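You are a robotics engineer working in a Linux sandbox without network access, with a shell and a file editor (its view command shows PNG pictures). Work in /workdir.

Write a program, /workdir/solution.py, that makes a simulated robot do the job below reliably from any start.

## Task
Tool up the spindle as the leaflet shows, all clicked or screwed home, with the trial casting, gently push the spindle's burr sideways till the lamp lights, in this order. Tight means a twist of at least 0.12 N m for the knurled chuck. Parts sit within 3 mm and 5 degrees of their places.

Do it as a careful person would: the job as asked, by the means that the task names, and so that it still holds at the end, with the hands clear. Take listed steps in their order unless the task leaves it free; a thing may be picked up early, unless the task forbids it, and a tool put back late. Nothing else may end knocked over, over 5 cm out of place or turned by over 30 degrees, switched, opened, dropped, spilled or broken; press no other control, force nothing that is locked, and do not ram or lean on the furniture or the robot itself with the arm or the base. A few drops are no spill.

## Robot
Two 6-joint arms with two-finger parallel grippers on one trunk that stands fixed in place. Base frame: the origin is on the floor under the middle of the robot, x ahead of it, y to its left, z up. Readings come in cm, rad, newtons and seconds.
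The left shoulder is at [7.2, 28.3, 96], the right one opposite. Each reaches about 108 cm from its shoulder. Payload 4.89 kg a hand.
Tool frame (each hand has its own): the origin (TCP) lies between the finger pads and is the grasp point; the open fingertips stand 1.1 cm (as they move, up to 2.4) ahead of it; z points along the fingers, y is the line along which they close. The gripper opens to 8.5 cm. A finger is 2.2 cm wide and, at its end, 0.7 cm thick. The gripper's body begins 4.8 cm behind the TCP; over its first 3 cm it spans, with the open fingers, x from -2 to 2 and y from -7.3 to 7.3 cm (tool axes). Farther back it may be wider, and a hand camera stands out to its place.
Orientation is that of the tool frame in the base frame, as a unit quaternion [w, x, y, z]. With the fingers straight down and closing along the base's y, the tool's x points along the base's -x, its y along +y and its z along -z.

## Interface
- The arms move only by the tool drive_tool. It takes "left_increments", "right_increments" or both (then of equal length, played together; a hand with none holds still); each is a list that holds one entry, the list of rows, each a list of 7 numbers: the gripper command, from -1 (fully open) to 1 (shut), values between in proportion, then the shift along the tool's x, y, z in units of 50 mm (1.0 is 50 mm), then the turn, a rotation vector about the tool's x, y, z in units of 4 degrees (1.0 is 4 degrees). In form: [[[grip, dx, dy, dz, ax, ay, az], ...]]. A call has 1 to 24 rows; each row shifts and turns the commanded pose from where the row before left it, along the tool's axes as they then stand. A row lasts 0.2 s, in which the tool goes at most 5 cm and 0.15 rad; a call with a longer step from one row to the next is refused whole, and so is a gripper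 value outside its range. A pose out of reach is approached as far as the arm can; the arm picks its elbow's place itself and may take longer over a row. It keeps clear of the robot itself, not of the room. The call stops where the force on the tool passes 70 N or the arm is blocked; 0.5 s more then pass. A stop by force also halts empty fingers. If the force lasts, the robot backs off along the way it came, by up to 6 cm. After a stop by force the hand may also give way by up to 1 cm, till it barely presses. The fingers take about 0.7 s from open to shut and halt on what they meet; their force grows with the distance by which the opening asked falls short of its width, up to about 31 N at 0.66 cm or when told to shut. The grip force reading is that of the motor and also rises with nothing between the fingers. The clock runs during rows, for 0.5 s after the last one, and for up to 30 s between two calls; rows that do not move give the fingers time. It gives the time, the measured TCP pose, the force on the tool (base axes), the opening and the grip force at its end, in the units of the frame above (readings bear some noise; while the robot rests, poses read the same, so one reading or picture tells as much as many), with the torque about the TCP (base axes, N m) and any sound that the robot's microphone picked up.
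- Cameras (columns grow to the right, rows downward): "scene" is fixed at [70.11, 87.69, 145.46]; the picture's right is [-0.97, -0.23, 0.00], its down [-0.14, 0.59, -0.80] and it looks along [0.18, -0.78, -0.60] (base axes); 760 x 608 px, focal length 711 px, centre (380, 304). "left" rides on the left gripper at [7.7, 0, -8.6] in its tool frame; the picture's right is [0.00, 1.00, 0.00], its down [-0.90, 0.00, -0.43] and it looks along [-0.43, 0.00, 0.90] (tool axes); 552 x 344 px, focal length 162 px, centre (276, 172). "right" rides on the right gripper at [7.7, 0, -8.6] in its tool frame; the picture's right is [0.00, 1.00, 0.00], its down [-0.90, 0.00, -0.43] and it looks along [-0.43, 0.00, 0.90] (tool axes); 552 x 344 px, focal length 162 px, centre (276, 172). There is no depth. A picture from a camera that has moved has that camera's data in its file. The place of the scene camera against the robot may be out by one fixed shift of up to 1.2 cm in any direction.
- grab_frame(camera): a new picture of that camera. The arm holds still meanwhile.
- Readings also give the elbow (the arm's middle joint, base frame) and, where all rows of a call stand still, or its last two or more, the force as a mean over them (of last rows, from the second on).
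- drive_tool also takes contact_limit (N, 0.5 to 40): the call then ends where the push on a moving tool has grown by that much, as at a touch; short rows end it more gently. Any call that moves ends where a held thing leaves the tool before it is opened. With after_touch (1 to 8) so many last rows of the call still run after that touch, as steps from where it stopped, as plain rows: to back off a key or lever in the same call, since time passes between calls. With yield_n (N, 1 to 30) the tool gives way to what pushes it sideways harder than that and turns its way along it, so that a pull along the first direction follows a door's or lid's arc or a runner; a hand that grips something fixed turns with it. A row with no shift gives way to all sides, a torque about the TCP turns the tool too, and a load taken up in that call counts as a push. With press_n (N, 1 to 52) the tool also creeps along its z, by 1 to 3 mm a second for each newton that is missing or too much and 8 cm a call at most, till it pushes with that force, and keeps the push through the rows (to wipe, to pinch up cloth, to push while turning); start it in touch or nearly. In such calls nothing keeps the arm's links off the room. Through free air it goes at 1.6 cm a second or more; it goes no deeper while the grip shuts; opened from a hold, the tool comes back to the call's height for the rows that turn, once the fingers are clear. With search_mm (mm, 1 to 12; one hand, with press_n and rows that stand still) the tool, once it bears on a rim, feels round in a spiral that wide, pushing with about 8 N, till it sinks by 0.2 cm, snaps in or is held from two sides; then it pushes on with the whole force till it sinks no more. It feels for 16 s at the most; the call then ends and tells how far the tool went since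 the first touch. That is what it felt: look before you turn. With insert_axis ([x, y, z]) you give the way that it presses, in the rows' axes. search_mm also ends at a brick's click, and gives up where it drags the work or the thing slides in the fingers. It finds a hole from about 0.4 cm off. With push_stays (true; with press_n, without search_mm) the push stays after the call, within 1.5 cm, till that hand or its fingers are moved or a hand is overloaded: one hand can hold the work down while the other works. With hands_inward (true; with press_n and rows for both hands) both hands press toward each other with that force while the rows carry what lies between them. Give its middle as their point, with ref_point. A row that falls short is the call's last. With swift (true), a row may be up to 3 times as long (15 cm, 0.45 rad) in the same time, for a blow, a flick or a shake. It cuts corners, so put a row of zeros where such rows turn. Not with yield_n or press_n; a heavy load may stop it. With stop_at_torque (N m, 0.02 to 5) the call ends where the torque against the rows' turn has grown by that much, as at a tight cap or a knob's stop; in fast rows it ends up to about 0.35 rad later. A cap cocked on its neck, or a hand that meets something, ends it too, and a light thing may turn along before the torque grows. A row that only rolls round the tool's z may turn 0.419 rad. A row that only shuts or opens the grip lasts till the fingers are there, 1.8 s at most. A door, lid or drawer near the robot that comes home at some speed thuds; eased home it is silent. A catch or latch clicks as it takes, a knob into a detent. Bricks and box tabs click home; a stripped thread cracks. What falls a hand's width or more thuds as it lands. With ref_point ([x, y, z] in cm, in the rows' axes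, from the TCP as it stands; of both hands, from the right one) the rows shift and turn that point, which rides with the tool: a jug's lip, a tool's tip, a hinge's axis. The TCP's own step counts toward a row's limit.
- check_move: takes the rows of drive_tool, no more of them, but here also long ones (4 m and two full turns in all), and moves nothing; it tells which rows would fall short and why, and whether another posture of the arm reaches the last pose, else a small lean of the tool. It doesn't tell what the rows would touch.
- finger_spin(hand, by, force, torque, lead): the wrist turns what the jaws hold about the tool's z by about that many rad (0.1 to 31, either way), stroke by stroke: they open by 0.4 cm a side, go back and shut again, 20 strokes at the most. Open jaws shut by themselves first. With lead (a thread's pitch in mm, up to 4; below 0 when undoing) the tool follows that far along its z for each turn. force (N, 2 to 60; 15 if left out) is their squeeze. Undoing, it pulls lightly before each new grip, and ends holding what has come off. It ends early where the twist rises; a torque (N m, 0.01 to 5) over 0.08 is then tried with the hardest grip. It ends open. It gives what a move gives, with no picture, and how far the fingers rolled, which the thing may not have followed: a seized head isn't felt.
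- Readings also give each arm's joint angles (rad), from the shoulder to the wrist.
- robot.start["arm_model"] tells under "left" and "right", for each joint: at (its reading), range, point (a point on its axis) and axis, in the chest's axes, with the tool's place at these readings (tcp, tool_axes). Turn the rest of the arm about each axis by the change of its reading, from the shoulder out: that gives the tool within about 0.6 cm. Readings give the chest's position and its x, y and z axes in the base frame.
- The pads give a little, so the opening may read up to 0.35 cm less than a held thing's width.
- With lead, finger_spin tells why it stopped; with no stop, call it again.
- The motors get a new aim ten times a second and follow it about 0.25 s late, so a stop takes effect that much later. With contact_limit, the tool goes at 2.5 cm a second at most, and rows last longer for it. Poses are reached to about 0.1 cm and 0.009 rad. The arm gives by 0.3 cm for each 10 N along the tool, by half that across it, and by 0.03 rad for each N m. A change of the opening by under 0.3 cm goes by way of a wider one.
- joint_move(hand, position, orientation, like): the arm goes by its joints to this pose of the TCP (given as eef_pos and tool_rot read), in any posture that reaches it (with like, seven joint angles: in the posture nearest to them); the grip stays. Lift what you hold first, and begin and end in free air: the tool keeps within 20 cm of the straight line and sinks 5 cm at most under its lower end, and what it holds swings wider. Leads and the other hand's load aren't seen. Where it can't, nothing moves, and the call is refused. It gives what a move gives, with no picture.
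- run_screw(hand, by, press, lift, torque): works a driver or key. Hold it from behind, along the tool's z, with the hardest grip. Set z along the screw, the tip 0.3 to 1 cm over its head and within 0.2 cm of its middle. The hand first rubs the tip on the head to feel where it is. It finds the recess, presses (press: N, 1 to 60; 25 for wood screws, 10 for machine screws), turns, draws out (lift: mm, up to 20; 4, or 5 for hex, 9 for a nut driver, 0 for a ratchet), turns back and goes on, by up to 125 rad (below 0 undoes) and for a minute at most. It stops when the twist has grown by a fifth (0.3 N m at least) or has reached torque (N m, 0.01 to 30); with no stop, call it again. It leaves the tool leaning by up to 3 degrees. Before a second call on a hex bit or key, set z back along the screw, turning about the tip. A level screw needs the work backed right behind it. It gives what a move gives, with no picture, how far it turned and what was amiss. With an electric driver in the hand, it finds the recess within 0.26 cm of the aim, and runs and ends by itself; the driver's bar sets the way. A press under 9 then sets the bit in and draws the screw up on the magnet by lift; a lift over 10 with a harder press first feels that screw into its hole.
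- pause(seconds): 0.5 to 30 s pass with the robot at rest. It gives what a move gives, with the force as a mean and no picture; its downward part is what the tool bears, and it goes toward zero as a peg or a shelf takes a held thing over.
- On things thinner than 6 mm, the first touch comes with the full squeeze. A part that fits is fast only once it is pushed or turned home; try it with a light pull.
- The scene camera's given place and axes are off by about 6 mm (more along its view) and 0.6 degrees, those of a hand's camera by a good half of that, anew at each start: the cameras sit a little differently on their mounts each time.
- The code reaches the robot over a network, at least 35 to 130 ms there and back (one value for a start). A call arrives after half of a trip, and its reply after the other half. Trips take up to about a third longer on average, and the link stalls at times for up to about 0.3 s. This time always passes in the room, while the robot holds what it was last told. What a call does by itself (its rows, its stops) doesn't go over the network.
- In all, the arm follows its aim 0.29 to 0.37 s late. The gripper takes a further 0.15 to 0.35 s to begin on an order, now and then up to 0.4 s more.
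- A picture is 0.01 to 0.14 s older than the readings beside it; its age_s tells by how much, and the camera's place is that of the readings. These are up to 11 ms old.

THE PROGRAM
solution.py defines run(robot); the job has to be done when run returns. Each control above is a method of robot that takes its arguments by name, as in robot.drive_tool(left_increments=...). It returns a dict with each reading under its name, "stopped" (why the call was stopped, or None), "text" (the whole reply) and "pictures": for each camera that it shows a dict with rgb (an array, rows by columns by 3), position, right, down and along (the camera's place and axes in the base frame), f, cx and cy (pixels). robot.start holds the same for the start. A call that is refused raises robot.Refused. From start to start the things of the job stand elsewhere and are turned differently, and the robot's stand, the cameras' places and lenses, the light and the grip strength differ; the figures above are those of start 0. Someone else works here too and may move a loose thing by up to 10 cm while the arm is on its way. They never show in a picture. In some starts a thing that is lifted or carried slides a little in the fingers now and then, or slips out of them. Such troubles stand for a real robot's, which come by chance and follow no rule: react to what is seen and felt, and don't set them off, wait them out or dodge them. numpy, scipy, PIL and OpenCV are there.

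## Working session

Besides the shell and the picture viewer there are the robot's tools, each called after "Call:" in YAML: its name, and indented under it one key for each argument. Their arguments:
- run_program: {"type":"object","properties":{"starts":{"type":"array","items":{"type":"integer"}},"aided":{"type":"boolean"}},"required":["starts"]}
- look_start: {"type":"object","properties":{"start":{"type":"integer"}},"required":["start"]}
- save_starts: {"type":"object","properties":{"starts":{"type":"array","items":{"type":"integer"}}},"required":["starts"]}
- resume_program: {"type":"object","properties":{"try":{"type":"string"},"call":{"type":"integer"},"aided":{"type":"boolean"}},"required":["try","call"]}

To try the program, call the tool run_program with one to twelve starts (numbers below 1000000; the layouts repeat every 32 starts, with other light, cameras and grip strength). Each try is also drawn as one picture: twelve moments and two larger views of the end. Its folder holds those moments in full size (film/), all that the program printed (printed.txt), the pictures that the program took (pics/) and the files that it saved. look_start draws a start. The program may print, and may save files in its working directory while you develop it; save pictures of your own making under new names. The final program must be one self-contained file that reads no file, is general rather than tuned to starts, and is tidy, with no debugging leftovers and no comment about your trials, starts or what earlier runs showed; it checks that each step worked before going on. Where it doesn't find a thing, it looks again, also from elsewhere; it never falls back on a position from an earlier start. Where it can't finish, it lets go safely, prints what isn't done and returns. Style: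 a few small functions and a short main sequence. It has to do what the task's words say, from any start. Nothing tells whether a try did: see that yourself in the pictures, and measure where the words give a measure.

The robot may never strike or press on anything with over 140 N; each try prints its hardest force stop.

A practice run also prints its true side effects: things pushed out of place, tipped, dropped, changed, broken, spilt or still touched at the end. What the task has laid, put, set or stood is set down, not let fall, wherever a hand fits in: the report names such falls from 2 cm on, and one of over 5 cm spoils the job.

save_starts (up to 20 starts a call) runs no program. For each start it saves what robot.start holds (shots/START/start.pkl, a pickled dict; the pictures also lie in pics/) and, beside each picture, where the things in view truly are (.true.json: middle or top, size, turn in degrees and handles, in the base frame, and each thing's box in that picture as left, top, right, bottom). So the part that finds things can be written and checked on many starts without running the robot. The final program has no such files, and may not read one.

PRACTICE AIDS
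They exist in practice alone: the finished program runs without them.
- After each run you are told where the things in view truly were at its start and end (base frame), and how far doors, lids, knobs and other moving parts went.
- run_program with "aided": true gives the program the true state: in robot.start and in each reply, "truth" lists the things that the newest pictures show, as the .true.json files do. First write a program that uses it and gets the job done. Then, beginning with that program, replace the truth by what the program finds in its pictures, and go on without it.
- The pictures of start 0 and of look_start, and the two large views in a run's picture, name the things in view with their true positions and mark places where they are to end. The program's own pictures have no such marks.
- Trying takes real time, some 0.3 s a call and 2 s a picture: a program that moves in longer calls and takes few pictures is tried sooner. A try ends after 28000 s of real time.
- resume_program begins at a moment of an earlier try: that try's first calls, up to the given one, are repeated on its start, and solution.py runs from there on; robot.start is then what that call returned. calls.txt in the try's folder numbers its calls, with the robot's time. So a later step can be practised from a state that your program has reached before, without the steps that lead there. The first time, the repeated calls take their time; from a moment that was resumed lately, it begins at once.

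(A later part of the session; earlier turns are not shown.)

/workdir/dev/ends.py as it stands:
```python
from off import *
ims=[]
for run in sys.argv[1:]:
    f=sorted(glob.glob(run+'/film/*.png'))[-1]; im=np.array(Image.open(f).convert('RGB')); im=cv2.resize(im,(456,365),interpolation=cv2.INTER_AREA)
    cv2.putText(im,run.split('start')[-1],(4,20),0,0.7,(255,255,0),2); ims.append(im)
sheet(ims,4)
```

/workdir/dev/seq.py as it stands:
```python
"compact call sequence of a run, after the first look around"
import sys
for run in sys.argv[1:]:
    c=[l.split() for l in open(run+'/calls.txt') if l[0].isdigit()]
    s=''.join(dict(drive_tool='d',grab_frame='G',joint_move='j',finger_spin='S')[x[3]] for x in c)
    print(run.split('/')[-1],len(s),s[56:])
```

Call:
run_program:
  starts: [173,180,181,182,183,184,185,186,187,188,189,190]

```text
start 173: the program ran to its end; ended at 698 s after 301 calls; force stops 0; side effects: none; picture: runs/068_start173/film.png
truly, at the start (base frame, cm): rubber boot middle [67.4, -32.1, 75.6], turned 91.0 degrees; clamp ring middle [89.7, 5.6, 74.5], turned -173.0 degrees; knurled chuck middle [93.0, -12.3, 75.6], turned -8.0 degrees; round burr middle [83.7, -37.4, 76.4], turned -156.0 degrees; trial casting middle [84.1, 23.0, 76.3], turned -35.0 degrees; test spindle middle [75.0, -2.0, 79.4], turned -90.0 degrees; test spindle nose middle [75.0, -2.0, 88.5], turned to 0.0 degrees (shut -4.0, open 4.0); test spindle gimbal middle [75.0, -2.0, 84.6], turned to 0.0 degrees (shut -4.0, open 4.0)
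truly, at the end (base frame, cm): rubber boot middle [75.0, -2.0, 85.5], turned 74.0 degrees; clamp ring middle [75.0, -2.0, 84.5], turned 164.0 degrees; knurled chuck middle [75.0, -2.0, 93.5], turned 15.0 degrees; round burr middle [75.0, -2.0, 95.7], turned -146.0 degrees; trial casting middle [83.9, 23.2, 76.3], turned -35.0 degrees; test spindle middle [75.0, -2.0, 79.4], turned -90.0 degrees
truly, parts that move: test spindle nose turns from -4 (shut) to 4 (open) degrees: 0 at the start, -0.1 to 0.4 on the way, -0 at the end; test spindle gimbal turns from -4 (shut) to 4 (open) degrees: 0 at the start, -0.3 to 1.1 on the way, -0.1 at the end

start 180: the program ran to its end; ended at 600 s after 248 calls; force stops 0; side effects: none; picture: runs/068_start180/film.png
truly, at the start (base frame, cm): rubber boot middle [96.0, -6.9, 75.6], turned 32.0 degrees; clamp ring middle [82.8, -22.1, 74.5], turned -60.0 degrees; knurled chuck middle [91.4, -36.1, 75.6], turned -5.0 degrees; round burr middle [75.1, -11.4, 76.4], turned -80.0 degrees; trial casting middle [90.8, 31.3, 76.3], turned 67.0 degrees; test spindle middle [85.0, 8.0, 79.4], turned -90.0 degrees; test spindle nose middle [85.0, 8.0, 88.5], turned to 0.0 degrees (shut -4.0, open 4.0); test spindle gimbal middle [85.0, 8.0, 84.6], turned to 0.0 degrees (shut -4.0, open 4.0)
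truly, at the end (base frame, cm): rubber boot middle [85.0, 8.0, 85.5], turned 32.0 degrees; clamp ring middle [85.0, 8.0, 84.5], turned -64.0 degrees; knurled chuck middle [85.0, 8.0, 93.5], turned 39.0 degrees; round burr middle [85.0, 8.0, 95.7], turned -80.0 degrees; trial casting middle [90.9, 31.3, 76.3], turned 67.0 degrees; test spindle middle [85.0, 8.0, 79.4], turned -90.0 degrees
truly, parts that move: test spindle nose turns from -4 (shut) to 4 (open) degrees: 0 at the start, -0.1 to 0.2 on the way, -0 at the end; test spindle gimbal turns from -4 (shut) to 4 (open) degrees: 0 at the start, -0.3 to 1.2 on the way, -0 at the end

start 181: the program ran to its end; ended at 584 s after 220 calls; force stops 0; side effects: none; picture: runs/068_start181/film.png
truly, at the start (base frame, cm): rubber boot middle [78.1, -14.4, 75.6], turned 108.0 degrees; clamp ring middle [91.2, 7.2, 74.5], turned -25.0 degrees; knurled chuck middle [72.9, -0.8, 75.6], turned -141.0 degrees; round burr middle [83.6, 3.3, 76.4], turned 8.0 degrees; trial casting middle [74.3, 45.0, 76.3], turned -63.0 degrees; test spindle middle [75.0, 18.0, 79.4], turned -90.0 degrees; test spindle nose middle [75.0, 18.0, 88.5], turned to 0.0 degrees (shut -4.0, open 4.0); barrel burr middle [86.5, -15.0, 76.8], turned -90.0 degrees; test spindle gimbal middle [75.0, 18.0, 84.6], turned to 0.0 degrees (shut -4.0, open 4.0); tapered burr middle [86.5, -7.0, 76.9], turned -90.0 degrees
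truly, at the end (base frame, cm): rubber boot middle [75.0, 18.0, 85.5], turned 137.0 degrees; clamp ring middle [75.0, 18.0, 84.5], turned -24.0 degrees; knurled chuck middle [75.0, 18.0, 93.5], turned -110.0 degrees; round burr middle [75.0, 18.0, 95.7], turned 8.0 degrees; trial casting middle [74.2, 45.0, 76.3], turned -64.0 degrees; test spindle middle [75.0, 18.0, 79.4], turned -90.0 degrees
truly, parts that move: test spindle nose turns from -4 (shut) to 4 (open) degrees: 0 at the start, -0.1 to 0.3 on the way, 0 at the end; test spindle gimbal turns from -4 (shut) to 4 (open) degrees: 0 at the start, -0.4 to 1 on the way, -0.1 at the end

start 182: the program ran to its end; ended at 558 s after 214 calls; force stops 0; side effects: none; picture: runs/068_start182/film.png
truly, at the start (base frame, cm): rubber boot middle [88.3, 2.8, 75.6], turned -146.0 degrees; clamp ring middle [89.0, -14.2, 74.5], turned -104.0 degrees; knurled chuck middle [81.1, -18.7, 75.6], turned 54.0 degrees; round burr middle [77.2, -27.1, 76.4], turned 88.0 degrees; trial casting middle [73.1, 24.4, 76.3], turned 128.0 degrees; test spindle middle [75.0, -2.0, 79.4], turned -90.0 degrees; test spindle nose middle [75.0, -2.0, 88.5], turned to 0.0 degrees (shut -4.0, open 4.0); test spindle gimbal middle [75.0, -2.0, 84.6], turned to 0.0 degrees (shut -4.0, open 4.0); tapered burr middle [86.5, -27.0, 76.9], turned -90.0 degrees; barrel burr middle [86.5, -35.0, 76.8], turned -90.0 degrees
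truly, at the end (base frame, cm): rubber boot middle [75.0, -2.0, 85.5], turned -156.0 degrees; clamp ring middle [75.0, -2.0, 84.5], turned -80.0 degrees; knurled chuck middle [75.0, -2.0, 93.5], turned 76.0 degrees; round burr middle [75.0, -2.0, 95.7], turned 108.0 degrees; trial casting middle [73.1, 24.5, 76.3], turned 128.0 degrees; test spindle middle [75.0, -2.0, 79.4], turned -90.0 degrees
truly, parts that move: test spindle nose turns from -4 (shut) to 4 (open) degrees: 0 at the start, -0.3 to 0.4 on the way, 0 at the end; test spindle gimbal turns from -4 (shut) to 4 (open) degrees: 0 at the start, -0.3 to 1 on the way, -0.1 at the end

start 183: the program ran to its end; ended at 523 s after 212 calls; force stops 0; side effects: none; picture: runs/068_start183/film.png
truly, at the start (base frame, cm): rubber boot middle [73.7, -12.1, 75.6], turned -35.0 degrees; clamp ring middle [88.7, 7.1, 74.5], turned 80.0 degrees; knurled chuck middle [89.5, -7.9, 75.6], turned 28.0 degrees; round burr middle [65.4, -9.0, 76.4], turned 140.0 degrees; trial casting middle [76.0, 37.7, 76.3], turned -129.0 degrees; test spindle middle [75.0, 13.0, 79.4], turned -90.0 degrees; test spindle nose middle [75.0, 13.0, 88.5], turned to 0.0 degrees (shut -4.0, open 4.0); test spindle gimbal middle [75.0, 13.0, 84.6], turned to 0.0 degrees (shut -4.0, open 4.0)
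truly, at the end (base frame, cm): rubber boot middle [75.0, 13.0, 85.5], turned -35.0 degrees; clamp ring middle [75.0, 13.0, 84.5], turned 100.0 degrees; knurled chuck middle [75.0, 13.0, 93.5], turned 39.0 degrees; round burr middle [75.0, 13.0, 95.7], turned 140.0 degrees; trial casting middle [76.0, 37.8, 76.3], turned -129.0 degrees; test spindle middle [75.0, 13.0, 79.4], turned -90.0 degrees
truly, parts that move: test spindle nose turns from -4 (shut) to 4 (open) degrees: 0 at the start, -0.2 to 0.2 on the way, 0 at the end; test spindle gimbal turns from -4 (shut) to 4 (open) degrees: 0 at the start, -0.3 to 1.3 on the way, -0.1 at the end

start 184: the program ran to its end; ended at 535 s after 219 calls; force stops 0; side effects: none; picture: runs/068_start184/film.png
truly, at the start (base frame, cm): rubber boot middle [98.0, -18.7, 75.6], turned 20.0 degrees; clamp ring middle [73.2, -12.1, 74.5], turned -121.0 degrees; knurled chuck middle [91.1, -8.7, 75.6], turned 67.0 degrees; round burr middle [76.9, -25.9, 76.4], turned 29.0 degrees; trial casting middle [95.0, 4.4, 76.3], turned 46.0 degrees; test spindle middle [75.0, 8.0, 79.4], turned -90.0 degrees; test spindle nose middle [75.0, 8.0, 88.5], turned to 0.0 degrees (shut -4.0, open 4.0); test spindle gimbal middle [75.0, 8.0, 84.6], turned to 0.0 degrees (shut -4.0, open 4.0); barrel burr middle [86.5, -25.0, 76.8], turned -90.0 degrees; tapered burr middle [86.5, -17.0, 76.9], turned -90.0 degrees
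truly, at the end (base frame, cm): rubber boot middle [75.0, 8.0, 85.5], turned 19.0 degrees; clamp ring middle [75.0, 8.0, 84.5], turned -101.0 degrees; knurled chuck middle [75.0, 8.0, 93.5], turned 78.0 degrees; round burr middle [75.0, 8.0, 95.7], turned 59.0 degrees; trial casting middle [95.1, 4.5, 76.3], turned 46.0 degrees; test spindle middle [75.0, 8.0, 79.4], turned -90.0 degrees
truly, parts that move: test spindle nose turns from -4 (shut) to 4 (open) degrees: 0 at the start, -0.3 to 0.2 on the way, -0 at the end; test spindle gimbal turns from -4 (shut) to 4 (open) degrees: 0 at the start, -0.2 to 1.2 on the way, -0 at the end

start 185: the program ran to its end; ended at 539 s after 217 calls; force stops 0; side effects: none; picture: runs/068_start185/film.png
truly, at the start (base frame, cm): rubber boot middle [98.3, -16.2, 75.6], turned -170.0 degrees; clamp ring middle [77.2, -28.9, 74.5], turned -37.0 degrees; knurled chuck middle [90.8, -6.7, 75.6], turned -118.0 degrees; round burr middle [66.6, -19.8, 76.4], turned 108.0 degrees; trial casting middle [83.0, 22.7, 76.3], turned 63.0 degrees; test spindle middle [75.0, -2.0, 79.4], turned -90.0 degrees; test spindle nose middle [75.0, -2.0, 88.5], turned to 0.0 degrees (shut -4.0, open 4.0); test spindle gimbal middle [75.0, -2.0, 84.6], turned to 0.0 degrees (shut -4.0, open 4.0); barrel burr middle [86.5, -35.0, 76.8], turned -90.0 degrees; tapered burr middle [86.5, -27.0, 76.9], turned -90.0 degrees
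truly, at the end (base frame, cm): rubber boot middle [75.0, -2.0, 85.5], turned -170.0 degrees; clamp ring middle [75.0, -2.0, 84.5], turned -7.0 degrees; knurled chuck middle [75.0, -2.0, 93.5], turned -90.0 degrees; round burr middle [75.0, -2.0, 95.7], turned 128.0 degrees; trial casting middle [83.0, 22.6, 76.3], turned 63.0 degrees; test spindle middle [75.0, -2.0, 79.4], turned -90.0 degrees
truly, parts that move: test spindle nose turns from -4 (shut) to 4 (open) degrees: 0 at the start, -0.2 to 0.3 on the way, 0 at the end; test spindle gimbal turns from -4 (shut) to 4 (open) degrees: 0 at the start, -0.4 to 1.2 on the way, -0 at the end

start 186: the program ran to its end; ended at 688 s after 297 calls; force stops 0; side effects: none; picture: runs/068_start186/film.png
truly, at the start (base frame, cm): rubber boot middle [81.0, -11.9, 75.6], turned -142.0 degrees; clamp ring middle [93.0, -1.5, 74.5], turned 91.0 degrees; knurled chuck middle [86.5, -30.2, 75.6], turned 48.0 degrees; round burr middle [93.8, 5.5, 76.4], turned -169.0 degrees; trial casting middle [86.8, 33.1, 76.3], turned -26.0 degrees; test spindle middle [80.0, 8.0, 79.4], turned -90.0 degrees; test spindle nose middle [80.0, 8.0, 88.5], turned to 0.0 degrees (shut -4.0, open 4.0); test spindle gimbal middle [80.0, 8.0, 84.6], turned to 0.0 degrees (shut -4.0, open 4.0)
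truly, at the end (base frame, cm): rubber boot middle [80.0, 8.0, 85.5], turned -122.0 degrees; clamp ring middle [80.0, 8.0, 84.5], turned 108.0 degrees; knurled chuck middle [80.0, 8.0, 93.5], turned 78.0 degrees; round burr middle [80.0, 8.0, 95.7], turned -169.0 degrees; trial casting middle [87.4, 33.5, 76.3], turned -39.0 degrees; test spindle middle [80.0, 8.0, 79.4], turned -90.0 degrees
truly, parts that move: test spindle nose turns from -4 (shut) to 4 (open) degrees: 0 at the start, -0.4 to 0.4 on the way, -0 at the end; test spindle gimbal turns from -4 (shut) to 4 (open) degrees: 0 at the start, -0.5 to 1.1 on the way, -0.1 at the end

start 187: the program ran to its end; ended at 537 s after 215 calls; force stops 0; side effects: none; picture: runs/068_start187/film.png
truly, at the start (base frame, cm): rubber boot middle [66.9, -6.6, 75.6], turned -158.0 degrees; clamp ring middle [93.3, 0.7, 74.5], turned 53.0 degrees; knurled chuck middle [79.3, -21.2, 75.6], turned 103.0 degrees; round burr middle [100.8, -2.5, 76.4], turned -72.0 degrees; trial casting middle [83.1, 36.3, 76.3], turned -37.0 degrees; test spindle middle [75.0, 13.0, 79.4], turned -90.0 degrees; test spindle nose middle [75.0, 13.0, 88.5], turned to 0.0 degrees (shut -4.0, open 4.0); test spindle gimbal middle [75.0, 13.0, 84.6], turned to 0.0 degrees (shut -4.0, open 4.0)
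truly, at the end (base frame, cm): rubber boot middle [75.0, 13.0, 85.5], turned -138.0 degrees; clamp ring middle [75.0, 13.0, 84.5], turned 72.0 degrees; knurled chuck middle [75.0, 13.0, 93.5], turned 151.0 degrees; round burr middle [75.0, 13.0, 95.7], turned -42.0 degrees; trial casting middle [83.2, 36.3, 76.3], turned -37.0 degrees; test spindle middle [75.0, 13.0, 79.4], turned -90.0 degrees
truly, parts that move: test spindle nose turns from -4 (shut) to 4 (open) degrees: 0 at the start, -0.1 to 0.3 on the way, 0 at the end; test spindle gimbal turns from -4 (shut) to 4 (open) degrees: 0 at the start, -0.3 to 1.3 on the way, -0.1 at the end

start 188: the program ran to its end; ended at 543 s after 218 calls; force stops 0; side effects: none; picture: runs/068_start188/film.png
truly, at the start (base frame, cm): rubber boot middle [98.2, -0.9, 75.6], turned 156.0 degrees; clamp ring middle [93.2, 9.8, 74.5], turned -172.0 degrees; knurled chuck middle [84.5, -16.5, 75.6], turned -164.0 degrees; round burr middle [90.8, 22.5, 76.4], turned -53.0 degrees; trial casting middle [89.1, 38.1, 76.3], turned 67.0 degrees; test spindle middle [80.0, 13.0, 79.4], turned -90.0 degrees; barrel burr middle [91.5, -20.0, 76.8], turned -90.0 degrees; tapered burr middle [91.5, -12.0, 76.9], turned -90.0 degrees; test spindle nose middle [80.0, 13.0, 88.5], turned to 0.0 degrees (shut -4.0, open 4.0)
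truly, at the end (base frame, cm): rubber boot middle [80.0, 13.0, 85.5], turned 156.0 degrees; clamp ring middle [80.0, 13.0, 84.5], turned -176.0 degrees; knurled chuck middle [80.0, 13.0, 93.5], turned -138.0 degrees; round burr middle [80.0, 13.0, 95.7], turned -73.0 degrees; trial casting middle [89.1, 38.2, 76.3], turned 68.0 degrees; test spindle middle [80.0, 13.0, 79.4], turned -90.0 degrees
truly, parts that move: test spindle nose turns from -4 (shut) to 4 (open) degrees: 0 at the start, -0.2 to 0 on the way, -0 at the end; test spindle gimbal turns from -4 (shut) to 4 (open) degrees: 0 at the start, -0.2 to 1.1 on the way, -0.1 at the end

start 189: the program ran to its end; ended at 607 s after 247 calls; force stops 0; side effects: none; picture: runs/068_start189/film.png
truly, at the start (base frame, cm): rubber boot middle [88.5, 5.0, 75.6], turned 167.0 degrees; clamp ring middle [94.6, -9.7, 74.5], turned -146.0 degrees; knurled chuck middle [85.9, 11.7, 75.6], turned -54.0 degrees; round burr middle [85.5, -9.7, 76.4], turned -64.0 degrees; trial casting middle [74.0, 38.3, 76.3], turned 153.0 degrees; test spindle middle [75.0, 8.0, 79.4], turned -90.0 degrees; test spindle nose middle [75.0, 8.0, 88.5], turned to 0.0 degrees (shut -4.0, open 4.0); test spindle gimbal middle [75.0, 8.0, 84.6], turned to 0.0 degrees (shut -4.0, open 4.0)
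truly, at the end (base frame, cm): rubber boot middle [75.0, 8.0, 85.5], turned 165.0 degrees; clamp ring middle [75.0, 8.0, 84.5], turned -146.0 degrees; knurled chuck middle [75.0, 8.0, 93.5], turned -45.0 degrees; round burr middle [75.0, 8.0, 95.7], turned -44.0 degrees; trial casting middle [74.0, 38.3, 76.3], turned 152.0 degrees; test spindle middle [75.0, 8.0, 79.4], turned -90.0 degrees
truly, parts that move: test spindle nose turns from -4 (shut) to 4 (open) degrees: 0 at the start, -0.4 to 0.2 on the way, -0 at the end; test spindle gimbal turns from -4 (shut) to 4 (open) degrees: 0 at the start, -0.2 to 1.4 on the way, -0.1 at the end

start 190: the program ran to its end; ended at 575 s after 245 calls; force stops 0; side effects: none; picture: runs/068_start190/film.png
truly, at the start (base frame, cm): rubber boot middle [98.2, -26.5, 75.6], turned 69.0 degrees; clamp ring middle [88.9, -8.0, 74.5], turned 177.0 degrees; knurled chuck middle [83.0, -16.7, 75.6], turned 152.0 degrees; round burr middle [76.2, -22.1, 76.4], turned -59.0 degrees; trial casting middle [83.8, 27.8, 76.3], turned 121.0 degrees; test spindle middle [75.0, -2.0, 79.4], turned -90.0 degrees; test spindle nose middle [75.0, -2.0, 88.5], turned to 0.0 degrees (shut -4.0, open 4.0); test spindle gimbal middle [75.0, -2.0, 84.6], turned to 0.0 degrees (shut -4.0, open 4.0); barrel burr middle [86.5, -35.0, 76.8], turned -90.0 degrees; tapered burr middle [86.5, -27.0, 76.9], turned -90.0 degrees; leaflet middle [104.2, 20.6, 87.3], turned -89.0 degrees
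truly, at the end (base frame, cm): rubber boot middle [75.0, -2.0, 85.5], turned 77.0 degrees; clamp ring middle [75.0, -2.0, 84.5], turned -163.0 degrees; knurled chuck middle [75.0, -2.0, 93.5], turned 151.0 degrees; round burr middle [75.0, -2.0, 95.7], turned -39.0 degrees; trial casting middle [83.7, 27.9, 76.3], turned 121.0 degrees; test spindle middle [75.0, -2.0, 79.4], turned -90.0 degrees
truly, parts that move: test spindle nose turns from -4 (shut) to 4 (open) degrees: 0 at the start, -0.3 to 0.3 on the way, -0 at the end; test spindle gimbal turns from -4 (shut) to 4 (open) degrees: 0 at the start, -0.6 to 1.3 on the way, -0 at the end
```

```bash
cd /workdir; cmp solution.py dev/solution_068.py && echo same; wc -c runs/068_*/printed.txt; python3 dev/seq.py runs/068_*; python3 dev/ends.py runs/068_*
```

```text
same
0 runs/068_start173/printed.txt
0 runs/068_start180/printed.txt
0 runs/068_start181/printed.txt
0 runs/068_start182/printed.txt
0 runs/068_start183/printed.txt
0 runs/068_start184/printed.txt
0 runs/068_start185/printed.txt
0 runs/068_start186/printed.txt
0 runs/068_start187/printed.txt
0 runs/068_start188/printed.txt
0 runs/068_start189/printed.txt
0 runs/068_start190/printed.txt
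0 total
068_start173 301 dGddddddGdGdGjddGdddddddddGdGdGdGdGdddGdGdGdGdddddGdGdGjddGddjjdddddddddddddGdGdGjddGddddjdddjdddjjddddddddddGdGdGjddGdddjjddddjjdddddddjjdSSdddddGdGdGjddGdddjjddddddddGdGdGjddGdddGddGddddddddddddGdGdGdGdGddGdGdGdGddGdGdGjddGddGddddddddddddddddd
068_start180 248 GdGdddddGdGdGjddGddjjddddddddddddddGdddddddGdGdGdGdGddddGdGdGdGdddddGdGdGjddGddddjddjdddjjdddddddGdGdGjddGdddjjddddjjddddddddjjdSSddddddGdGdGjddGdddjjddddddddGdGdGjddGdGddGdddGdddddddddddddddd
068_start181 220 GdGdddddGdGdGjddGdddjjdddddddddddddGdGdGjddGddddjdddjdddjjdddddddddGdGdGjddGddjjddddjjddddddddjjdSSdddddGdGdGjddGdddjjdddddddddGdGdGjddGdddGddGdddGddddddddddddddddd
068_start182 214 dGdddddGdGdGjddGddjjdddddddddddddGdGdGjddGddddjdddjdddjjdddddddGdGdGjddGdddjjddddjjdddddddjjdSSddddddGdGdGjddGdddjjddddddddGdGdGjddGddGddGdddGdddddddddddddddd
068_start183 212 GdGdddddGdGdGjddGdddjjddddddddddddGdGdGjddGdddjdddjdddjjddddddddGdGdGjddGdddjjddddjjddddddddjjdSSddddGdGdGjddGdddjjddddddddGdGdGjddGdGddGddGdddddddddddddddd
068_start184 219 GdGdddddGdGdGjddGdddjjddddddddddddGdGdGjddGddddjdddjdddjjdddddddGdGdGjddGdddjjddddjjddddddddjjdSSddddddGdGdGjddGdddjjddddddddGdGdGjddGdddGddGddddGddddddddddddddddd
068_start185 217 dGddddddGdGdGjddGdddjjddddddddddddddGdGdGjddGddddjdddjdddjjddddddddGdGdGjddGdddjjddddjjdddddddjjdSSdddddGdGdGjddGdddjjddddddddGdGdGjddGddGddGdddGdddddddddddddddd
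068_start186 297 GdGddddGdGdGjddGdddjjddddddddddddGdGdGjddGddddjdddjdddjjdddddddGdGdGjddGdddjjddddjjddddddddjjdSSdddddGdGdGjddGdddjjdddddddddGdGdGjddGdddddddddddGdGdGdGdGddddGdGdGdGdddGdGdGjdddddddddddGdGdGdGdGddGdGdGdGddGdGdGjddGddGddGddddGddddddddddddddddd
068_start187 215 GdGdddddGdGdGjddGdddjjddddddddddddGdGdGjddGddddjdddjdddjjdddddddGdGdGjddGdddjjddddjjddddddddjjdSSdddddGdGdGjddGdddjjddddddddGdGdGjddGddGddGdddGdddddddddddddddd
068_start188 218 GdGddddddGdGdGjddGdddjjddddddddddddddGdGdGjddGddddjddjddjjdddddddddGdGdGjddGdddjjddddjjddddddddjjdSSdddddGdGdGjddGdddjjddddddddGdGdGjddGddGddGdddGdddddddddddddddd
068_start189 247 GdGdddddGdGdddddddGdGdGdGdGdddGdGdGdGddddddGdGdGjddGddjjddddddddddddGdGdGjddGddddjddjdddjjddddddddGdGdGjddGddjjddddjjdddddddjjdSSdddddGdGdGjddGdddjjddddddddGdGdGjddGddGddGdddGdddddddddddddddd
068_start190 245 dGdddddGdddddddGdGdGdGdGdddGdGdGdGdddddGdGdGjddGdddjjddddddddddddGdGdGjddGddddjdddjdddjjdddddddGdGdGjddGddjjddddjjdddddddjjdSSddddddGdGdGjddGdddjjddddddddGdGdGjddGddGddGdddGdddddddddddddddd
```

View /workdir/dev/v.png

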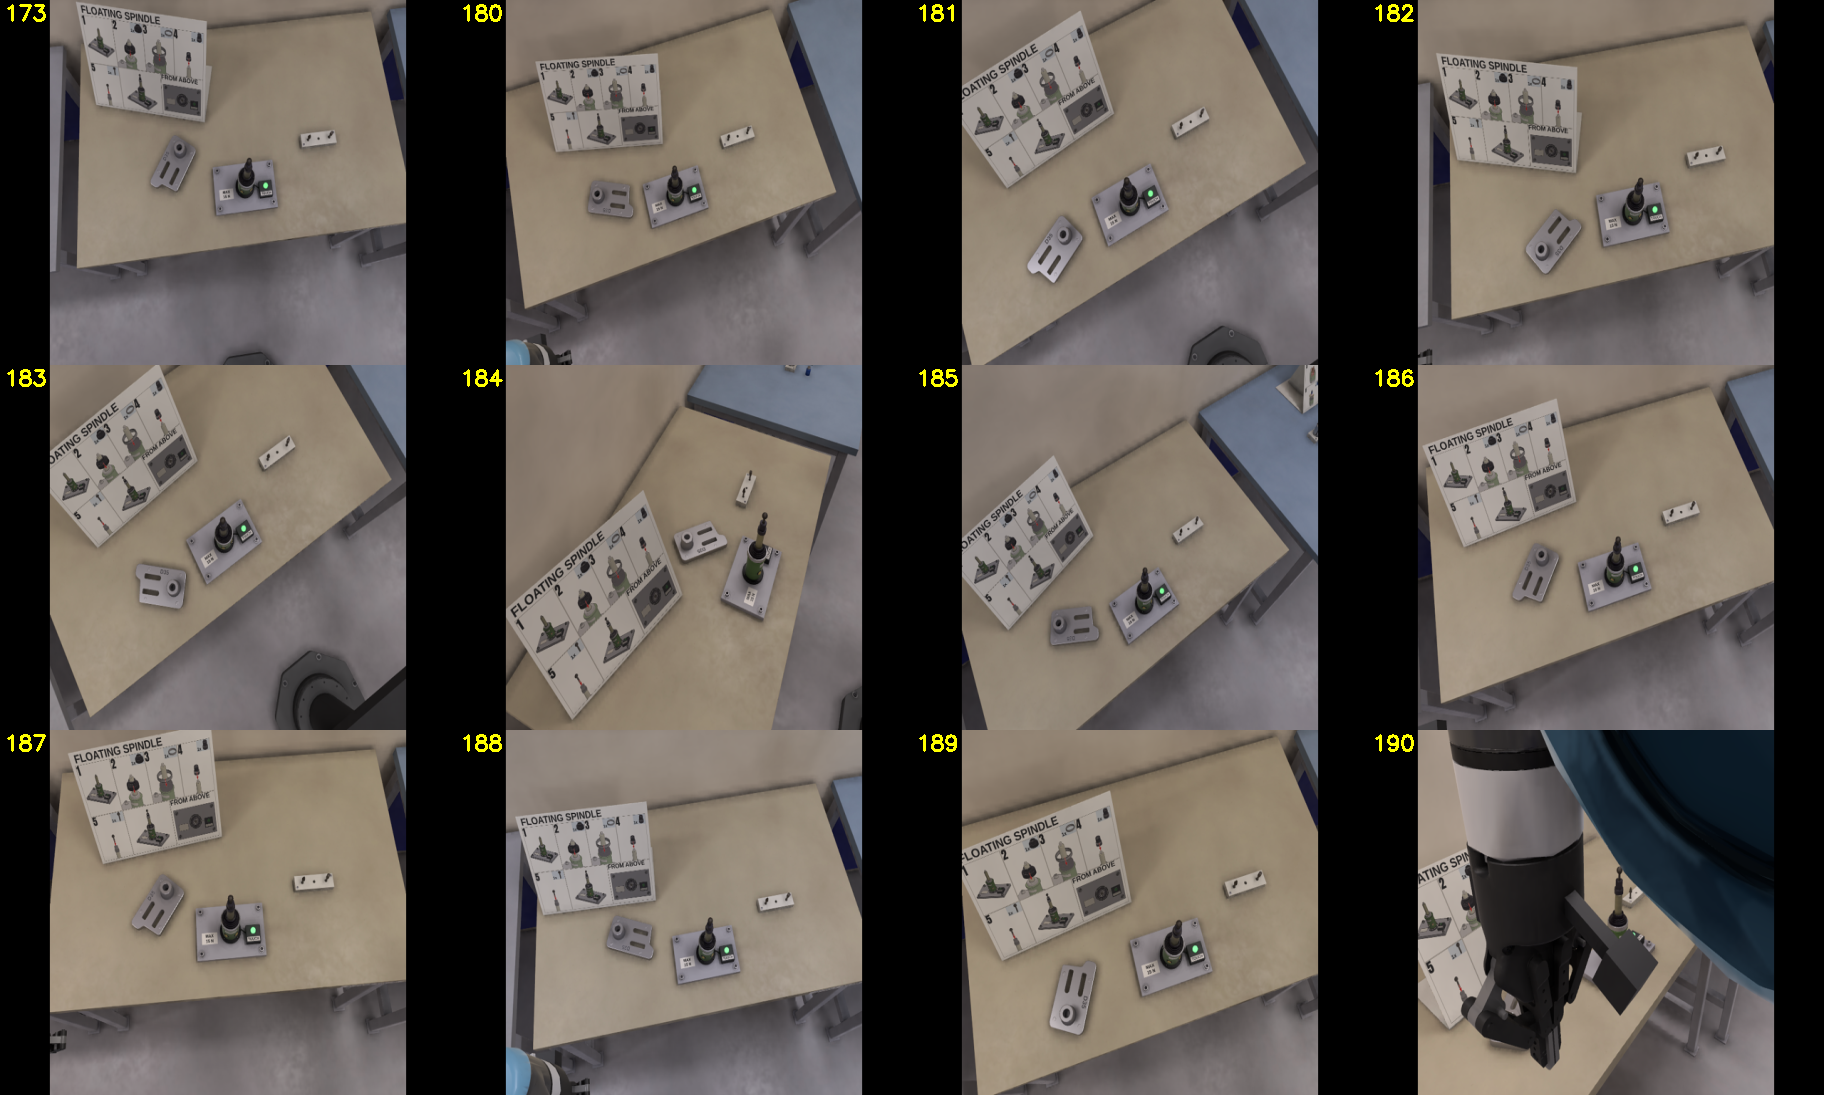

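```bash
cd /workdir; cat src/g_job.py
```

```text
# ---------------------------------------------------------------- picking things up

# How a thing is held: its width there, the heights over its foot of the grip and of the pads' lowest corner, and the
# leans of the hand against its axis, best first. The casting is held by its boss.
BOSS = 5.0
Grip = namedtuple("Grip", "width height floor leans")
GRIPS = {
    "boot": Grip(5.15, 0.7, 0.17, (45, 37, -45, -65, -75)),
    "ring": Grip(5.8, 0.62, 0.17, (45, 37, -45)),
    "chuck": Grip(1.86, 2.3, 1.5, (45, 35, 25, 55, 65, 75, -45, -60, -75, -90)),
    "burr": Grip(1.62, 3.95, 2.35, (10, 0, 20, 45, 60, 75, -20, -45, -60, -75, -90)),
    "casting": Grip(4.1, 2.9, 1.8, (0, 10, 20, -10, -20, 30)),
}
# Heights of a part's foot on the spindle: free over it, where it first meets it, and where it is put.
OVER = {"boot": 22, "ring": 22, "chuck": 22, "burr": 24}
ENTRY = {"boot": 18.9, "ring": 13.1, "chuck": 18.9, "burr": 21.1}
SEAT = {"boot": 9.9, "ring": 9.9, "chuck": 18.5, "burr": 19.3}
# In the spindle's frame: the middles of the seated chuck's knurl, of the seated burr's ball and of the lamp.
KNURL, BALL, LAMP = 20.6 * UP, 23.3 * UP, np.array([7.4, -0.8, 3.6])
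Load = namedtuple("Load", "name frame")
Grasp = namedtuple("Grasp", "heading lean depth slack")


def off_floor(bench, pose, opening):
    """The pose, raised as far as keeps the fingertips off what lies under them."""
    tips = pose.frame.at([[x, 0, finger_reach(opening)] for x in (-1.1, 1.1)])
    return pose.shifted(max(0, *(bench.under(tip)[2] + 0.15 - tip[2] for tip in tips)) * UP)


def grip_pose(bench, name, frame, grasp):
    """The pose that has the thing as deep in the pads as its shape and the bench top allow."""
    grip, axis = GRIPS[name], frame.axes[:, 2]
    tilt = wrap(grasp.lean - np.degrees(np.arctan2(axis @ level(grasp.heading), axis[2])))
    pose = Pose(frame.at([BOSS * (name == "casting"), 0, grip.height]), grasp.heading, tilt)
    room = grip.height - grip.floor - 2 * abs(axis @ level(grasp.heading + 90))
    slant = np.abs(level(grasp.lean)[:2])
    from_tip, from_side = np.maximum(room * slant, min(1.1, room / slant.sum()))
    inward = [np.sign(grasp.lean) * (1.1 - from_side), 0, min(from_tip, grasp.depth) - finger_reach(grip.width)]
    return off_floor(bench, pose.shifted(pose.frame.axes @ inward), grip.width)


def holding(held, foot, heading):
    """The pose that holds a thing upright with its foot at this point."""
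    pose = Pose(foot, heading, np.degrees(np.arctan2(held.axes[0, 2], -held.axes[2, 2])))
    return pose.shifted(-pose.frame.axes @ held.p)


def fitting_heading(bench, arm, load, start):
    """The heading at which the arm, coming from this pose, best puts the part on the spindle; None if there is none."""
    feet = arm.spindle.at(np.outer([SEAT[load.name], OVER[load.name] + 7], UP))
    for heading in nearest_to(start.heading):
        poses = [holding(load.frame, foot, heading + swing) for foot in feet for swing in (-8, 8, 0)]
        free = all(bench.clearance(arm, pose, 7, ["spindle", *SEAT]) > 1 and arm.roll_between(start, pose) < 200
                   for pose in poses)
        if free and bench.route(arm, start, poses[-1]):
            return heading
    return None


def grip_headings(name, frame):
    """The headings from which the jaws close square on the thing."""
    if name == "casting":
        return [bearing(frame.axes[:, 0]) + side for side in (-90, 90)]
    if abs(frame.axes[2, 2]) < 0.97:
        return [bearing(frame.axes[:, 2]) + side for side in (0, 180)]
    return HEADINGS


def room_above(bench, arm, pose, opening, name):
    """The hand's least gap to other things as it comes down on this one."""
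    return min(bench.clearance(arm, pose.shifted(lift * UP), opening, [name]) for lift in (0, 3, 6.5))


def times_tried(bench, pose):
    """How often a hand has gone to take hold in much this pose."""
    return sum(np.linalg.norm(pose.p - old.p) < 1.5 and abs(wrap(pose.heading - old.heading)) < 25
               for old in bench.tried)


def free_grasps(bench, name, frame, depth, slack):
    """The arms and grasps that touch nothing else, best first; for the parts, without those that keep failing."""
    options = []
    for arm, (rank, lean), heading in product(bench.arms, enumerate(GRIPS[name].leans), grip_headings(name, frame)):
        grasp = Grasp(heading, lean, depth, slack)
        pose = grip_pose(bench, name, frame, grasp)
        gap = room_above(bench, arm, pose, GRIPS[name].width + slack, name)
        if gap > 0.05 and (name == "casting" or times_tried(bench, pose) < 3):
            strain = np.linalg.norm(pose.p - arm.base) / 30 + abs(wrap(heading - bearing(pose.p - arm.base))) / 200
            options.append((0.3 * rank + 1.5 / min(gap, 2.5) + strain, arm, grasp))
    return [option[1:] for option in sorted(options, key=lambda option: option[0])]


def placing(load, place):
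    """The pose that has the load lying at this place."""
    return pose_of(place.carry(load.frame.inverse()))


def best_grasp(bench, name, frame):
    """The best arm and grasp that can both fetch the thing and bring it where it belongs; None if there is none."""
    for depth, slack in ((2, 1.8), (0.7, 1.4), (0.35, 1.0)):
        for arm, grasp in free_grasps(bench, name, frame, depth, slack):
            pose = grip_pose(bench, name, frame, grasp)
            load = Load(name, pose.frame.relative(frame))
            if name == "casting":
                fits = room_above(bench, arm, placing(load, bench.places.get(name, frame)), 5, name) > 0
            else:
                fits = fitting_heading(bench, arm, load, pose) is not None
            if fits and bench.route(arm, arm.pose, pose.shifted(6 * UP)):
                return arm, grasp
    return None


def holds(arm):
    """Whether the load is still in the fingers; where the boot or the ring was, they may have shut on the spindle."""
    return arm.load is not None and arm.opening > (2.3 if arm.load.name in ("boot", "ring") else 0.3)


def check_grip(arm):
    if abs(arm.opening - GRIPS[arm.load.name].width) > 0.45:
        raise Trouble(f"the {arm.load.name} is not in the fingers as it should be")


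def lower(arm, pose):
    """Go to a pose near things, stopping at a touch."""
    arm.follow(line(arm.pose, pose, step=0.5), contact_limit=4)
    if arm.stopped:
        raise Trouble(f"the {arm.side} hand touched something")


def rise(arm, height):
    """Go straight up to this height over the bench."""
    arm.follow(line(arm.pose, arm.above(arm.pose, BENCH_TOP + height), step=2))


def pick(bench, name):
    """Take the thing off the bench, looking at it on the way down, and tell which arm holds it."""
    if name not in bench.things:
        raise Trouble(f"the {name} was not found")
    choice = best_grasp(bench, name, bench.things[name])
    if choice is None:
        if name != "casting":
            rearrange(bench, name)
        raise Trouble(f"no hand can take the {name} as it lies")
    arm, grasp = choice
    pose = grip_pose(bench, name, bench.things[name], grasp)
    bench.tried.append(pose)
    bench.travel(arm, pose.shifted(6 * UP))
    arm.jaws(GRIPS[name].width + grasp.slack)
    frame = bench.things.pop(name)
    for height in (3, 0.6, 0):
        share, frame = refined(name, [arm.look()], frame, ON_BENCH, (6, 3, 2))
        if share < 0.25:
            raise Trouble(f"the {name} is not where it was")
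        grasp = grasp._replace(heading=nearest_to(grasp.heading, grip_headings(name, frame))[0])
        pose = grip_pose(bench, name, frame, grasp).shifted(height * UP)
        if height:
            lower(arm, pose)
    arm.settle(pose)
    if name != "casting" or name not in bench.places:
        bench.places[name] = frame
    arm.jaws(0)
    arm.load = Load(name, arm.frame.relative(frame))
    check_grip(arm)
    arm.follow(line(arm.pose, arm.pose.shifted(4 * UP), step=2.1))
    check_grip(arm)
    inspect_load(arm)
    return arm


def inspect_load(arm):
    """See how the thing sits in the fingers: where it was gripped, unless it has clearly slid."""
    name, views, frame = arm.load.name, [arm.look()], arm.frame.carry(arm.load.frame)
    axes = standing(frame.p, arm.pose.heading).axes
    kept = refined(name, views, frame, np.array([0.1, 0.1, 0, 0.03 * (name == "burr"), 0, 0]), (4, 2, 2), axes)
    slid = refined(name, views, frame, np.array([0.4, 0.1, 0.4, 0.05, 0.15, 0.02]), (10, 6, 3, 2), axes)
    # The ring is seen along its axis, from where a tilt cannot be judged; its place is felt at the spindle instead.
    has_slid = slid.share > kept.share + 0.25 and name != "ring"
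    arm.load = Load(name, arm.frame.relative((slid if has_slid else kept).frame))


def creep(arm, force, way=-UP, **how):
    """Press the held thing this way till it clicks or goes no further."""
    before, arm.clicked = -np.inf, False
    while not arm.clicked and arm.frame.p @ way > before + 0.1 and not arm.stopped:
        before = arm.frame.p @ way
        arm.press(force, way, 10, **how)


def let_go(arm):
    arm.load = None
    arm.jaws(arm.opening + 1.8)


def set_down(bench, arm):
    """Put the held thing where it was taken from, and let go once the bench bears it."""
    name, place = arm.load.name, bench.places[arm.load.name]
    lifted = np.linalg.norm(arm.frame.p - placing(arm.load, place).p) > 1
    if lifted:
        bench.travel(arm, placing(arm.load, place).shifted(5 * UP))
    if lifted and holds(arm):
        inspect_load(arm)
        arm.follow(line(arm.pose, placing(arm.load, place).shifted(1.5 * UP), step=0.5), contact_limit=3)
        arm.hold_still()
        for force in (3, 14) if name == "casting" else (2,):
            if holds(arm):
                creep(arm, force)
    if not holds(arm):
        raise Trouble(f"the {name} has left the hand")
    bench.things[name] = place
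    let_go(arm)
    rise(arm, 14)


# ---------------------------------------------------------------- parts that lie badly

def pieces(name, frame, heading):
    """What the jaws may close on from this heading: the whole part or, across a burr, its ball or its shank."""
    if name == "burr" and abs(frame.axes[:, 2] @ level(heading + 90)) < 0.6:
        return [frame.at(solid.points) for solid in SOLIDS[name][:1 + (frame.axes[2, 2] < 0.3)]]
    return [shape(name, frame)]


def pinch(bench, points, heading, tilt):
    """The pose in which the pads meet the outermost of these points, the width there, and how askew that is."""
    across = points @ level(heading + 90)
    ends = np.array([points[side * across > (side * across).max() - 0.05].mean(axis=0) for side in (1, -1)])
    pose, width = Pose(ends.mean(axis=0), heading, tilt), np.ptp(across)
    skew, _, depth = np.abs(pose.frame.local(ends[0]))
    pose = pose.shifted(pose.frame.axes[:, 2] * (depth + 0.65 - finger_reach(width)))
    return off_floor(bench, pose, width), width, skew


def free_pinches(bench, name, tilts):
    """The arms, poses and openings for such a pinch that touch nothing else, the best of the untried ones first."""
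    options, axis = [], bench.things[name].axes[:, 2]
    for turn, tilt, slack, arm in product(HEADINGS, tilts, (1.8, 1.0), bench.arms):
        for rank, points in enumerate(pieces(name, bench.things[name], bearing(axis) + turn)):
            pose, width, skew = pinch(bench, points, bearing(axis) + turn, tilt)
            if skew < 0.7 and (gap := room_above(bench, arm, pose, width + slack, name)) > 0:
                unsure = rank + 1 / min(gap + 0.2, 1.2) + skew + abs(axis @ pose.frame.axes[:, 1]) - slack
                strain = np.linalg.norm(pose.p - arm.base) + abs(tilt)
                options.append((2 * times_tried(bench, pose) + unsure + strain / 100, arm, pose, width + slack))
    return [option[1:] for option in sorted(options, key=lambda option: option[0])]


def open_spot(bench, arm, name):
    """A point near the part that is clear of other things and of the bench's edge, and well within the arm's reach."""
    def merit(point):
        gap = min(distance(BULK[other], frame.local(point)) for other, frame in bench.things.items() if other != name)
        edge, reach = np.linalg.norm(MAP[~bench.area] - point, axis=1).min(), np.linalg.norm(point - arm.base)
        return 2 * min(gap, 7) + min(edge, 14) - max(reach - 82, 0) / 2 - np.linalg.norm(point - here) / 10

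    here = bench.things[name].p
    return max((bench.under(here + far * level(way)) for far in range(0, 31, 6) for way in HEADINGS), key=merit)


def better_place(bench, arm, load, pose, opening, tips):
    """Where to lay a pinched part: in the open, off its head and, if may be, turned so that a hand can well take it."""
    def laid(heading, tilt):
        frame = Pose(spot, heading, tilt).frame.carry(load.frame)
        return Frame(frame.p + (spot[2] - shape(load.name, frame)[:, 2].min()) * UP, frame.axes)

    def free(place):
        return room_above(bench, arm, placing(load, place), opening, load.name) > 0.5

    spot = open_spot(bench, arm, load.name)
    fans = [[laid(heading + swing, pose.tilt + tip) for swing in (0, -15, 15)]
            for heading in nearest_to(pose.heading) for tip in tips]
    for count, fan in product((3, 1, 0), [fan for fan in fans if all(map(free, fan))]):
        if all(best_grasp(bench, load.name, place) for place in fan[:count]):
            return fan[0]
    return None


def rearrange(bench, name, tilts=(0, 20, 40, 55, -20, -35), tip=60):
    """Pinch a part that no hand can take to the spindle as it lies, and give it a better place."""
    tips = (tip, -tip) if bench.things[name].axes[2, 2] < -0.85 else (0,)
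    for arm, pose, opening in free_pinches(bench, name, tilts)[:60]:
        load = Load(name, pose.frame.relative(bench.things[name]))
        place = better_place(bench, arm, load, pose, opening, tips)
        if place and bench.route(arm, arm.pose, pose.shifted(6 * UP)):
            bench.tried.append(pose)
            bench.travel(arm, pose.shifted(6 * UP))
            arm.jaws(opening)
            lower(arm, pose.shifted(0.4 * UP))
            arm.settle(pose)
            arm.jaws(0)
            arm.load, bench.places[name] = load, place
            del bench.things[name]
            arm.follow(line(arm.pose, arm.pose.shifted(4 * UP), step=2.1))
            set_down(bench, arm)
            return


def turn_ring_over(bench, arm):
    """Put the held ring down and tip it onto its other face."""
    set_down(bench, arm)
    bench.things["ring"] = bench.things["ring"].nudged([0, 0, 2 * MIDDLE["ring"], np.pi, 0, 0])
    rearrange(bench, "ring", tilts=(-45, -50), tip=110)


# ---------------------------------------------------------------- the steps of the job

def foot_height(arm):
    return arm.frame.carry(arm.load.frame).p[2] - BENCH_TOP


def centre_ring(arm, heading):
    """Feel for the spindle's nose with the held ring's front and back, to learn where the ring sits in the fingers."""
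    around, touches = holding(arm.load.frame, arm.spindle.at(15 * UP), heading), []
    lower(arm, around)
    for way in (level(heading), -level(heading)):
        arm.settle(around.shifted(0.9 * way))
        creep(arm, 2, way)
        touches.append(arm.frame.p - around.p)
    ring = arm.frame.carry(arm.load.frame)
    slid = -np.mean(touches, axis=0) @ level(heading) * level(heading)
    arm.load = Load("ring", arm.frame.relative(Frame(ring.p + slid, ring.axes)))


def touch_down(arm, heading, offset, **how):
    """Let the held part down on the spindle, so far off its axis, and tell how low its foot gets."""
    clear = ENTRY[arm.load.name] + 1.5
    for _ in range(20):
        if foot_height(arm) < clear:
            arm.press(4, UP, 6)
    for height in (clear + 0.4, clear):
        arm.settle(holding(arm.load.frame, arm.spindle.at(height * UP) + offset, heading))
    check_grip(arm)
    if arm.popped:
        raise Trouble("a part has come loose on the spindle")
    creep(arm, 4, **how)
    check_grip(arm)
    return foot_height(arm)


def feel_around(heading):
    """Where to try a part: on the spindle's axis first, then a little to each side."""
    near, far = 0.22 * level(heading + np.arange(0, 360, 60)), 0.45 * level(heading + np.array([0, 180]))
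    return [0 * UP, *near, *far, 0 * UP]


def click_home(arm, heading):
    """Let the held part down on the spindle and press it, and tell whether it clicked."""
    name = arm.load.name
    how, offsets = ({}, feel_around(heading)) if name == "burr" else ({"yield_n": 1.5}, feel_around(heading)[:3])
    if name == "ring":
        centre_ring(arm, heading)
    for offset in offsets:
        if touch_down(arm, heading, offset, **how) < ENTRY[name] - 0.5:
            for force in (7, 10):
                if not arm.clicked:
                    creep(arm, force, **how)
        if arm.clicked:
            return True
    return False


def seat_on_thread(arm, heading):
    """Feel the rim of the thread with the held chuck, then find where the chuck sinks in below that."""
    rim = touch_down(arm, heading, 0.45 * level(heading + 90))
    for offset in feel_around(heading):
        height = touch_down(arm, heading, offset)
        if height < rim - 0.25:
            return
        rim = max(rim, height)
    raise Trouble("the chuck did not find its thread")


def put_on(bench, name):
    """Take a part to the spindle, seat it and let go."""
    arm = pick(bench, name)
    heading = fitting_heading(bench, arm, arm.load, arm.pose)
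    if heading is None:
        raise Trouble(f"the {name} cannot be brought to the spindle as it is held")
    bench.travel(arm, holding(arm.load.frame, arm.spindle.at(OVER[name] * UP), heading))
    check_grip(arm)
    if name == "chuck":
        seat_on_thread(arm, heading)
    elif click_home(arm, heading):
        bench.last_click = arm, arm.load, arm.pose
    else:
        # The ring also goes down to its seat the wrong way up, but then it does not click.
        if name == "ring" and foot_height(arm) < SEAT[name] + 0.2:
            turn_ring_over(bench, arm)
        raise Trouble(f"the {name} did not click home")
    let_go(arm)
    rise(arm, 29)
    bench.loose.remove(name)
    bench.things[name] = standing(arm.spindle.at(SEAT[name] * UP))


def press_again(bench):
    """Take hold of the part that clicked last, just as it was let go, and press it home once more."""
    arm, load, pose = bench.last_click
    empty_hands(bench)
    bench.travel(arm, pose.at_height(BENCH_TOP + 29))
    arm.jaws(GRIPS[load.name].width + 1.8)
    lower(arm, pose.shifted(0.5 * UP))
    arm.settle(pose.shifted(0.1 * UP))
    arm.jaws(0)
    there = abs(arm.opening - GRIPS[load.name].width) < 0.45
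    if there:
        creep(arm, 10, yield_n=1.5)
        for either in bench.arms:
            either.popped = False
    let_go(arm)
    rise(arm, 29)
    if arm.popped or not there:
        raise Trouble(f"the {load.name} has left its seat")


def screw_on(bench, name):
    """Seat the chuck, take it from above by its knurl and turn it tight."""
    if name in bench.loose:
        put_on(bench, name)
    options = [(arm, Pose(arm.spindle.at(KNURL), heading, 0)) for arm in bench.arms for heading in HEADINGS]
    options = [(arm, pose) for arm, pose in options if bench.clearance(arm, pose.shifted(6 * UP), 4.5) > 1]
    arm, pose = min(options, key=lambda o: np.linalg.norm(o[1].p - o[0].base) + abs(wrap(o[1].heading - 180)) / 20)
    bench.travel(arm, pose.shifted(6 * UP))
    arm.jaws(4.2)
    arm.settle(pose.shifted(3 * UP))
    arm.settle(pose)
    arm.jaws(0)
    seated = arm.opening > 2.15
    for _ in range(3 * seated):
        reply = arm.call("finger_spin", hand=arm.side, by=20, force=15, torque=0.18, lead=1.25)
        bench.screwed += reply["fingers rolled"]
        if arm.stopped:
            break
    tight = "twist" in str(arm.stopped) and bench.screwed > 12
    arm.jaws(4.2)
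    rise(arm, 29)
    if not seated:
        bench.loose.append(name)
        del bench.things[name]
    if not tight:
        raise Trouble("the chuck did not screw home")


def lamp_is_lit(arm):
    """Whether the lamp is both bright and green."""
    view = arm.look()
    pixels = view.project(arm.spindle.at(LAMP + circles(*((r / 10, 0) for r in range(1, 10)))))
    return np.percentile(sample(view.green, pixels) * (sample(view.dark, pixels) < 0.2), 97) > 0.06


def pushing(arm, heading, gap):
    """The pose that has the held casting's long edge this far short of the burr's ball."""
    pose = holding(arm.load.frame, np.zeros(3), heading)
    boss = pose.frame.carry(arm.load.frame).at([BOSS, 0, 0.6])
    return pose.shifted(arm.spindle.at(BALL) - (5.8 + gap) * level(heading) - boss)


def push_burr(bench, name):
    """Push the burr sideways with the casting's edge, towards the lamp, until that lights."""
    arm = pick(bench, name)
    for heading in nearest_to(bearing(arm.spindle.axes[:, 0])):
        ready = pushing(arm, heading, 5)
        if bench.clearance(arm, ready, 4) > 2.2 and bench.route(arm, arm.pose, ready):
            break
    bench.travel(arm, ready)
    check_grip(arm)
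    inspect_load(arm)
    lower(arm, pushing(arm, heading, 0.8))
    for force in (4, 4, 5, 7):
        arm.press(force, level(heading), 12)
        if (lit := lamp_is_lit(arm)) or not holds(arm):
            break
    arm.follow(line(arm.pose, pushing(arm, heading, 5), step=1))
    if not lit:
        raise Trouble("the lamp did not light")


def put_back(bench, name):
    """See that the casting lies where it was taken from."""
    for arm in bench.arms:
        if arm.load:
            return set_down(bench, arm)
    if name in bench.things:
        shift, turn = bench.places[name].relative(bench.things[name])
        if np.linalg.norm(shift) < 2.5 and turn[0, 0] > 0.96 and turn[2, 2] > 0.995:
            return None
    return set_down(bench, pick(bench, name))


def empty_hands(bench):
    """Put down whatever is held, and lift the hands clear."""
    for arm in bench.arms:
        arm.hold_still()
        if holds(arm):
            set_down(bench, arm)
        elif arm.load:
            let_go(arm)
        rise(arm, 29)
        arm.jaws(0)


def insist(bench, step, name):
    """Do a step; after any trouble, empty the hands, look around and begin it anew."""
    for attempt in range(ATTEMPTS):
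        try:
            if attempt:
                empty_hands(bench)
            if attempt or not bench.things:
                look_around(bench)
            if bench.last_click and any(arm.popped for arm in bench.arms):
                press_again(bench)
            return step(bench, name)
        except Trouble:
            if attempt == ATTEMPTS - 1:
                raise


def run(robot):
    """Do the steps in the leaflet's order, then take the hands clear."""
    bench = Bench(robot)
    to_do = [("click the boot home", put_on, "boot"),
             ("click the ring home", put_on, "ring"),
             ("screw the chuck tight", screw_on, "chuck"),
             ("click the burr home", put_on, "burr"),
             ("push the burr till the lamp lights", push_burr, "casting"),
             ("put the casting back", put_back, "casting")]
    try:
        while to_do:
            insist(bench, *to_do[0][1:])
            del to_do[0]
    except Trouble as trouble:
        print(f"Not done, because {trouble}: {', '.join(words for words, *_ in to_do)}.")
    with suppress(Trouble):
        empty_hands(bench)
        for arm in bench.arms:
            bench.move(arm, arm.rest)
```

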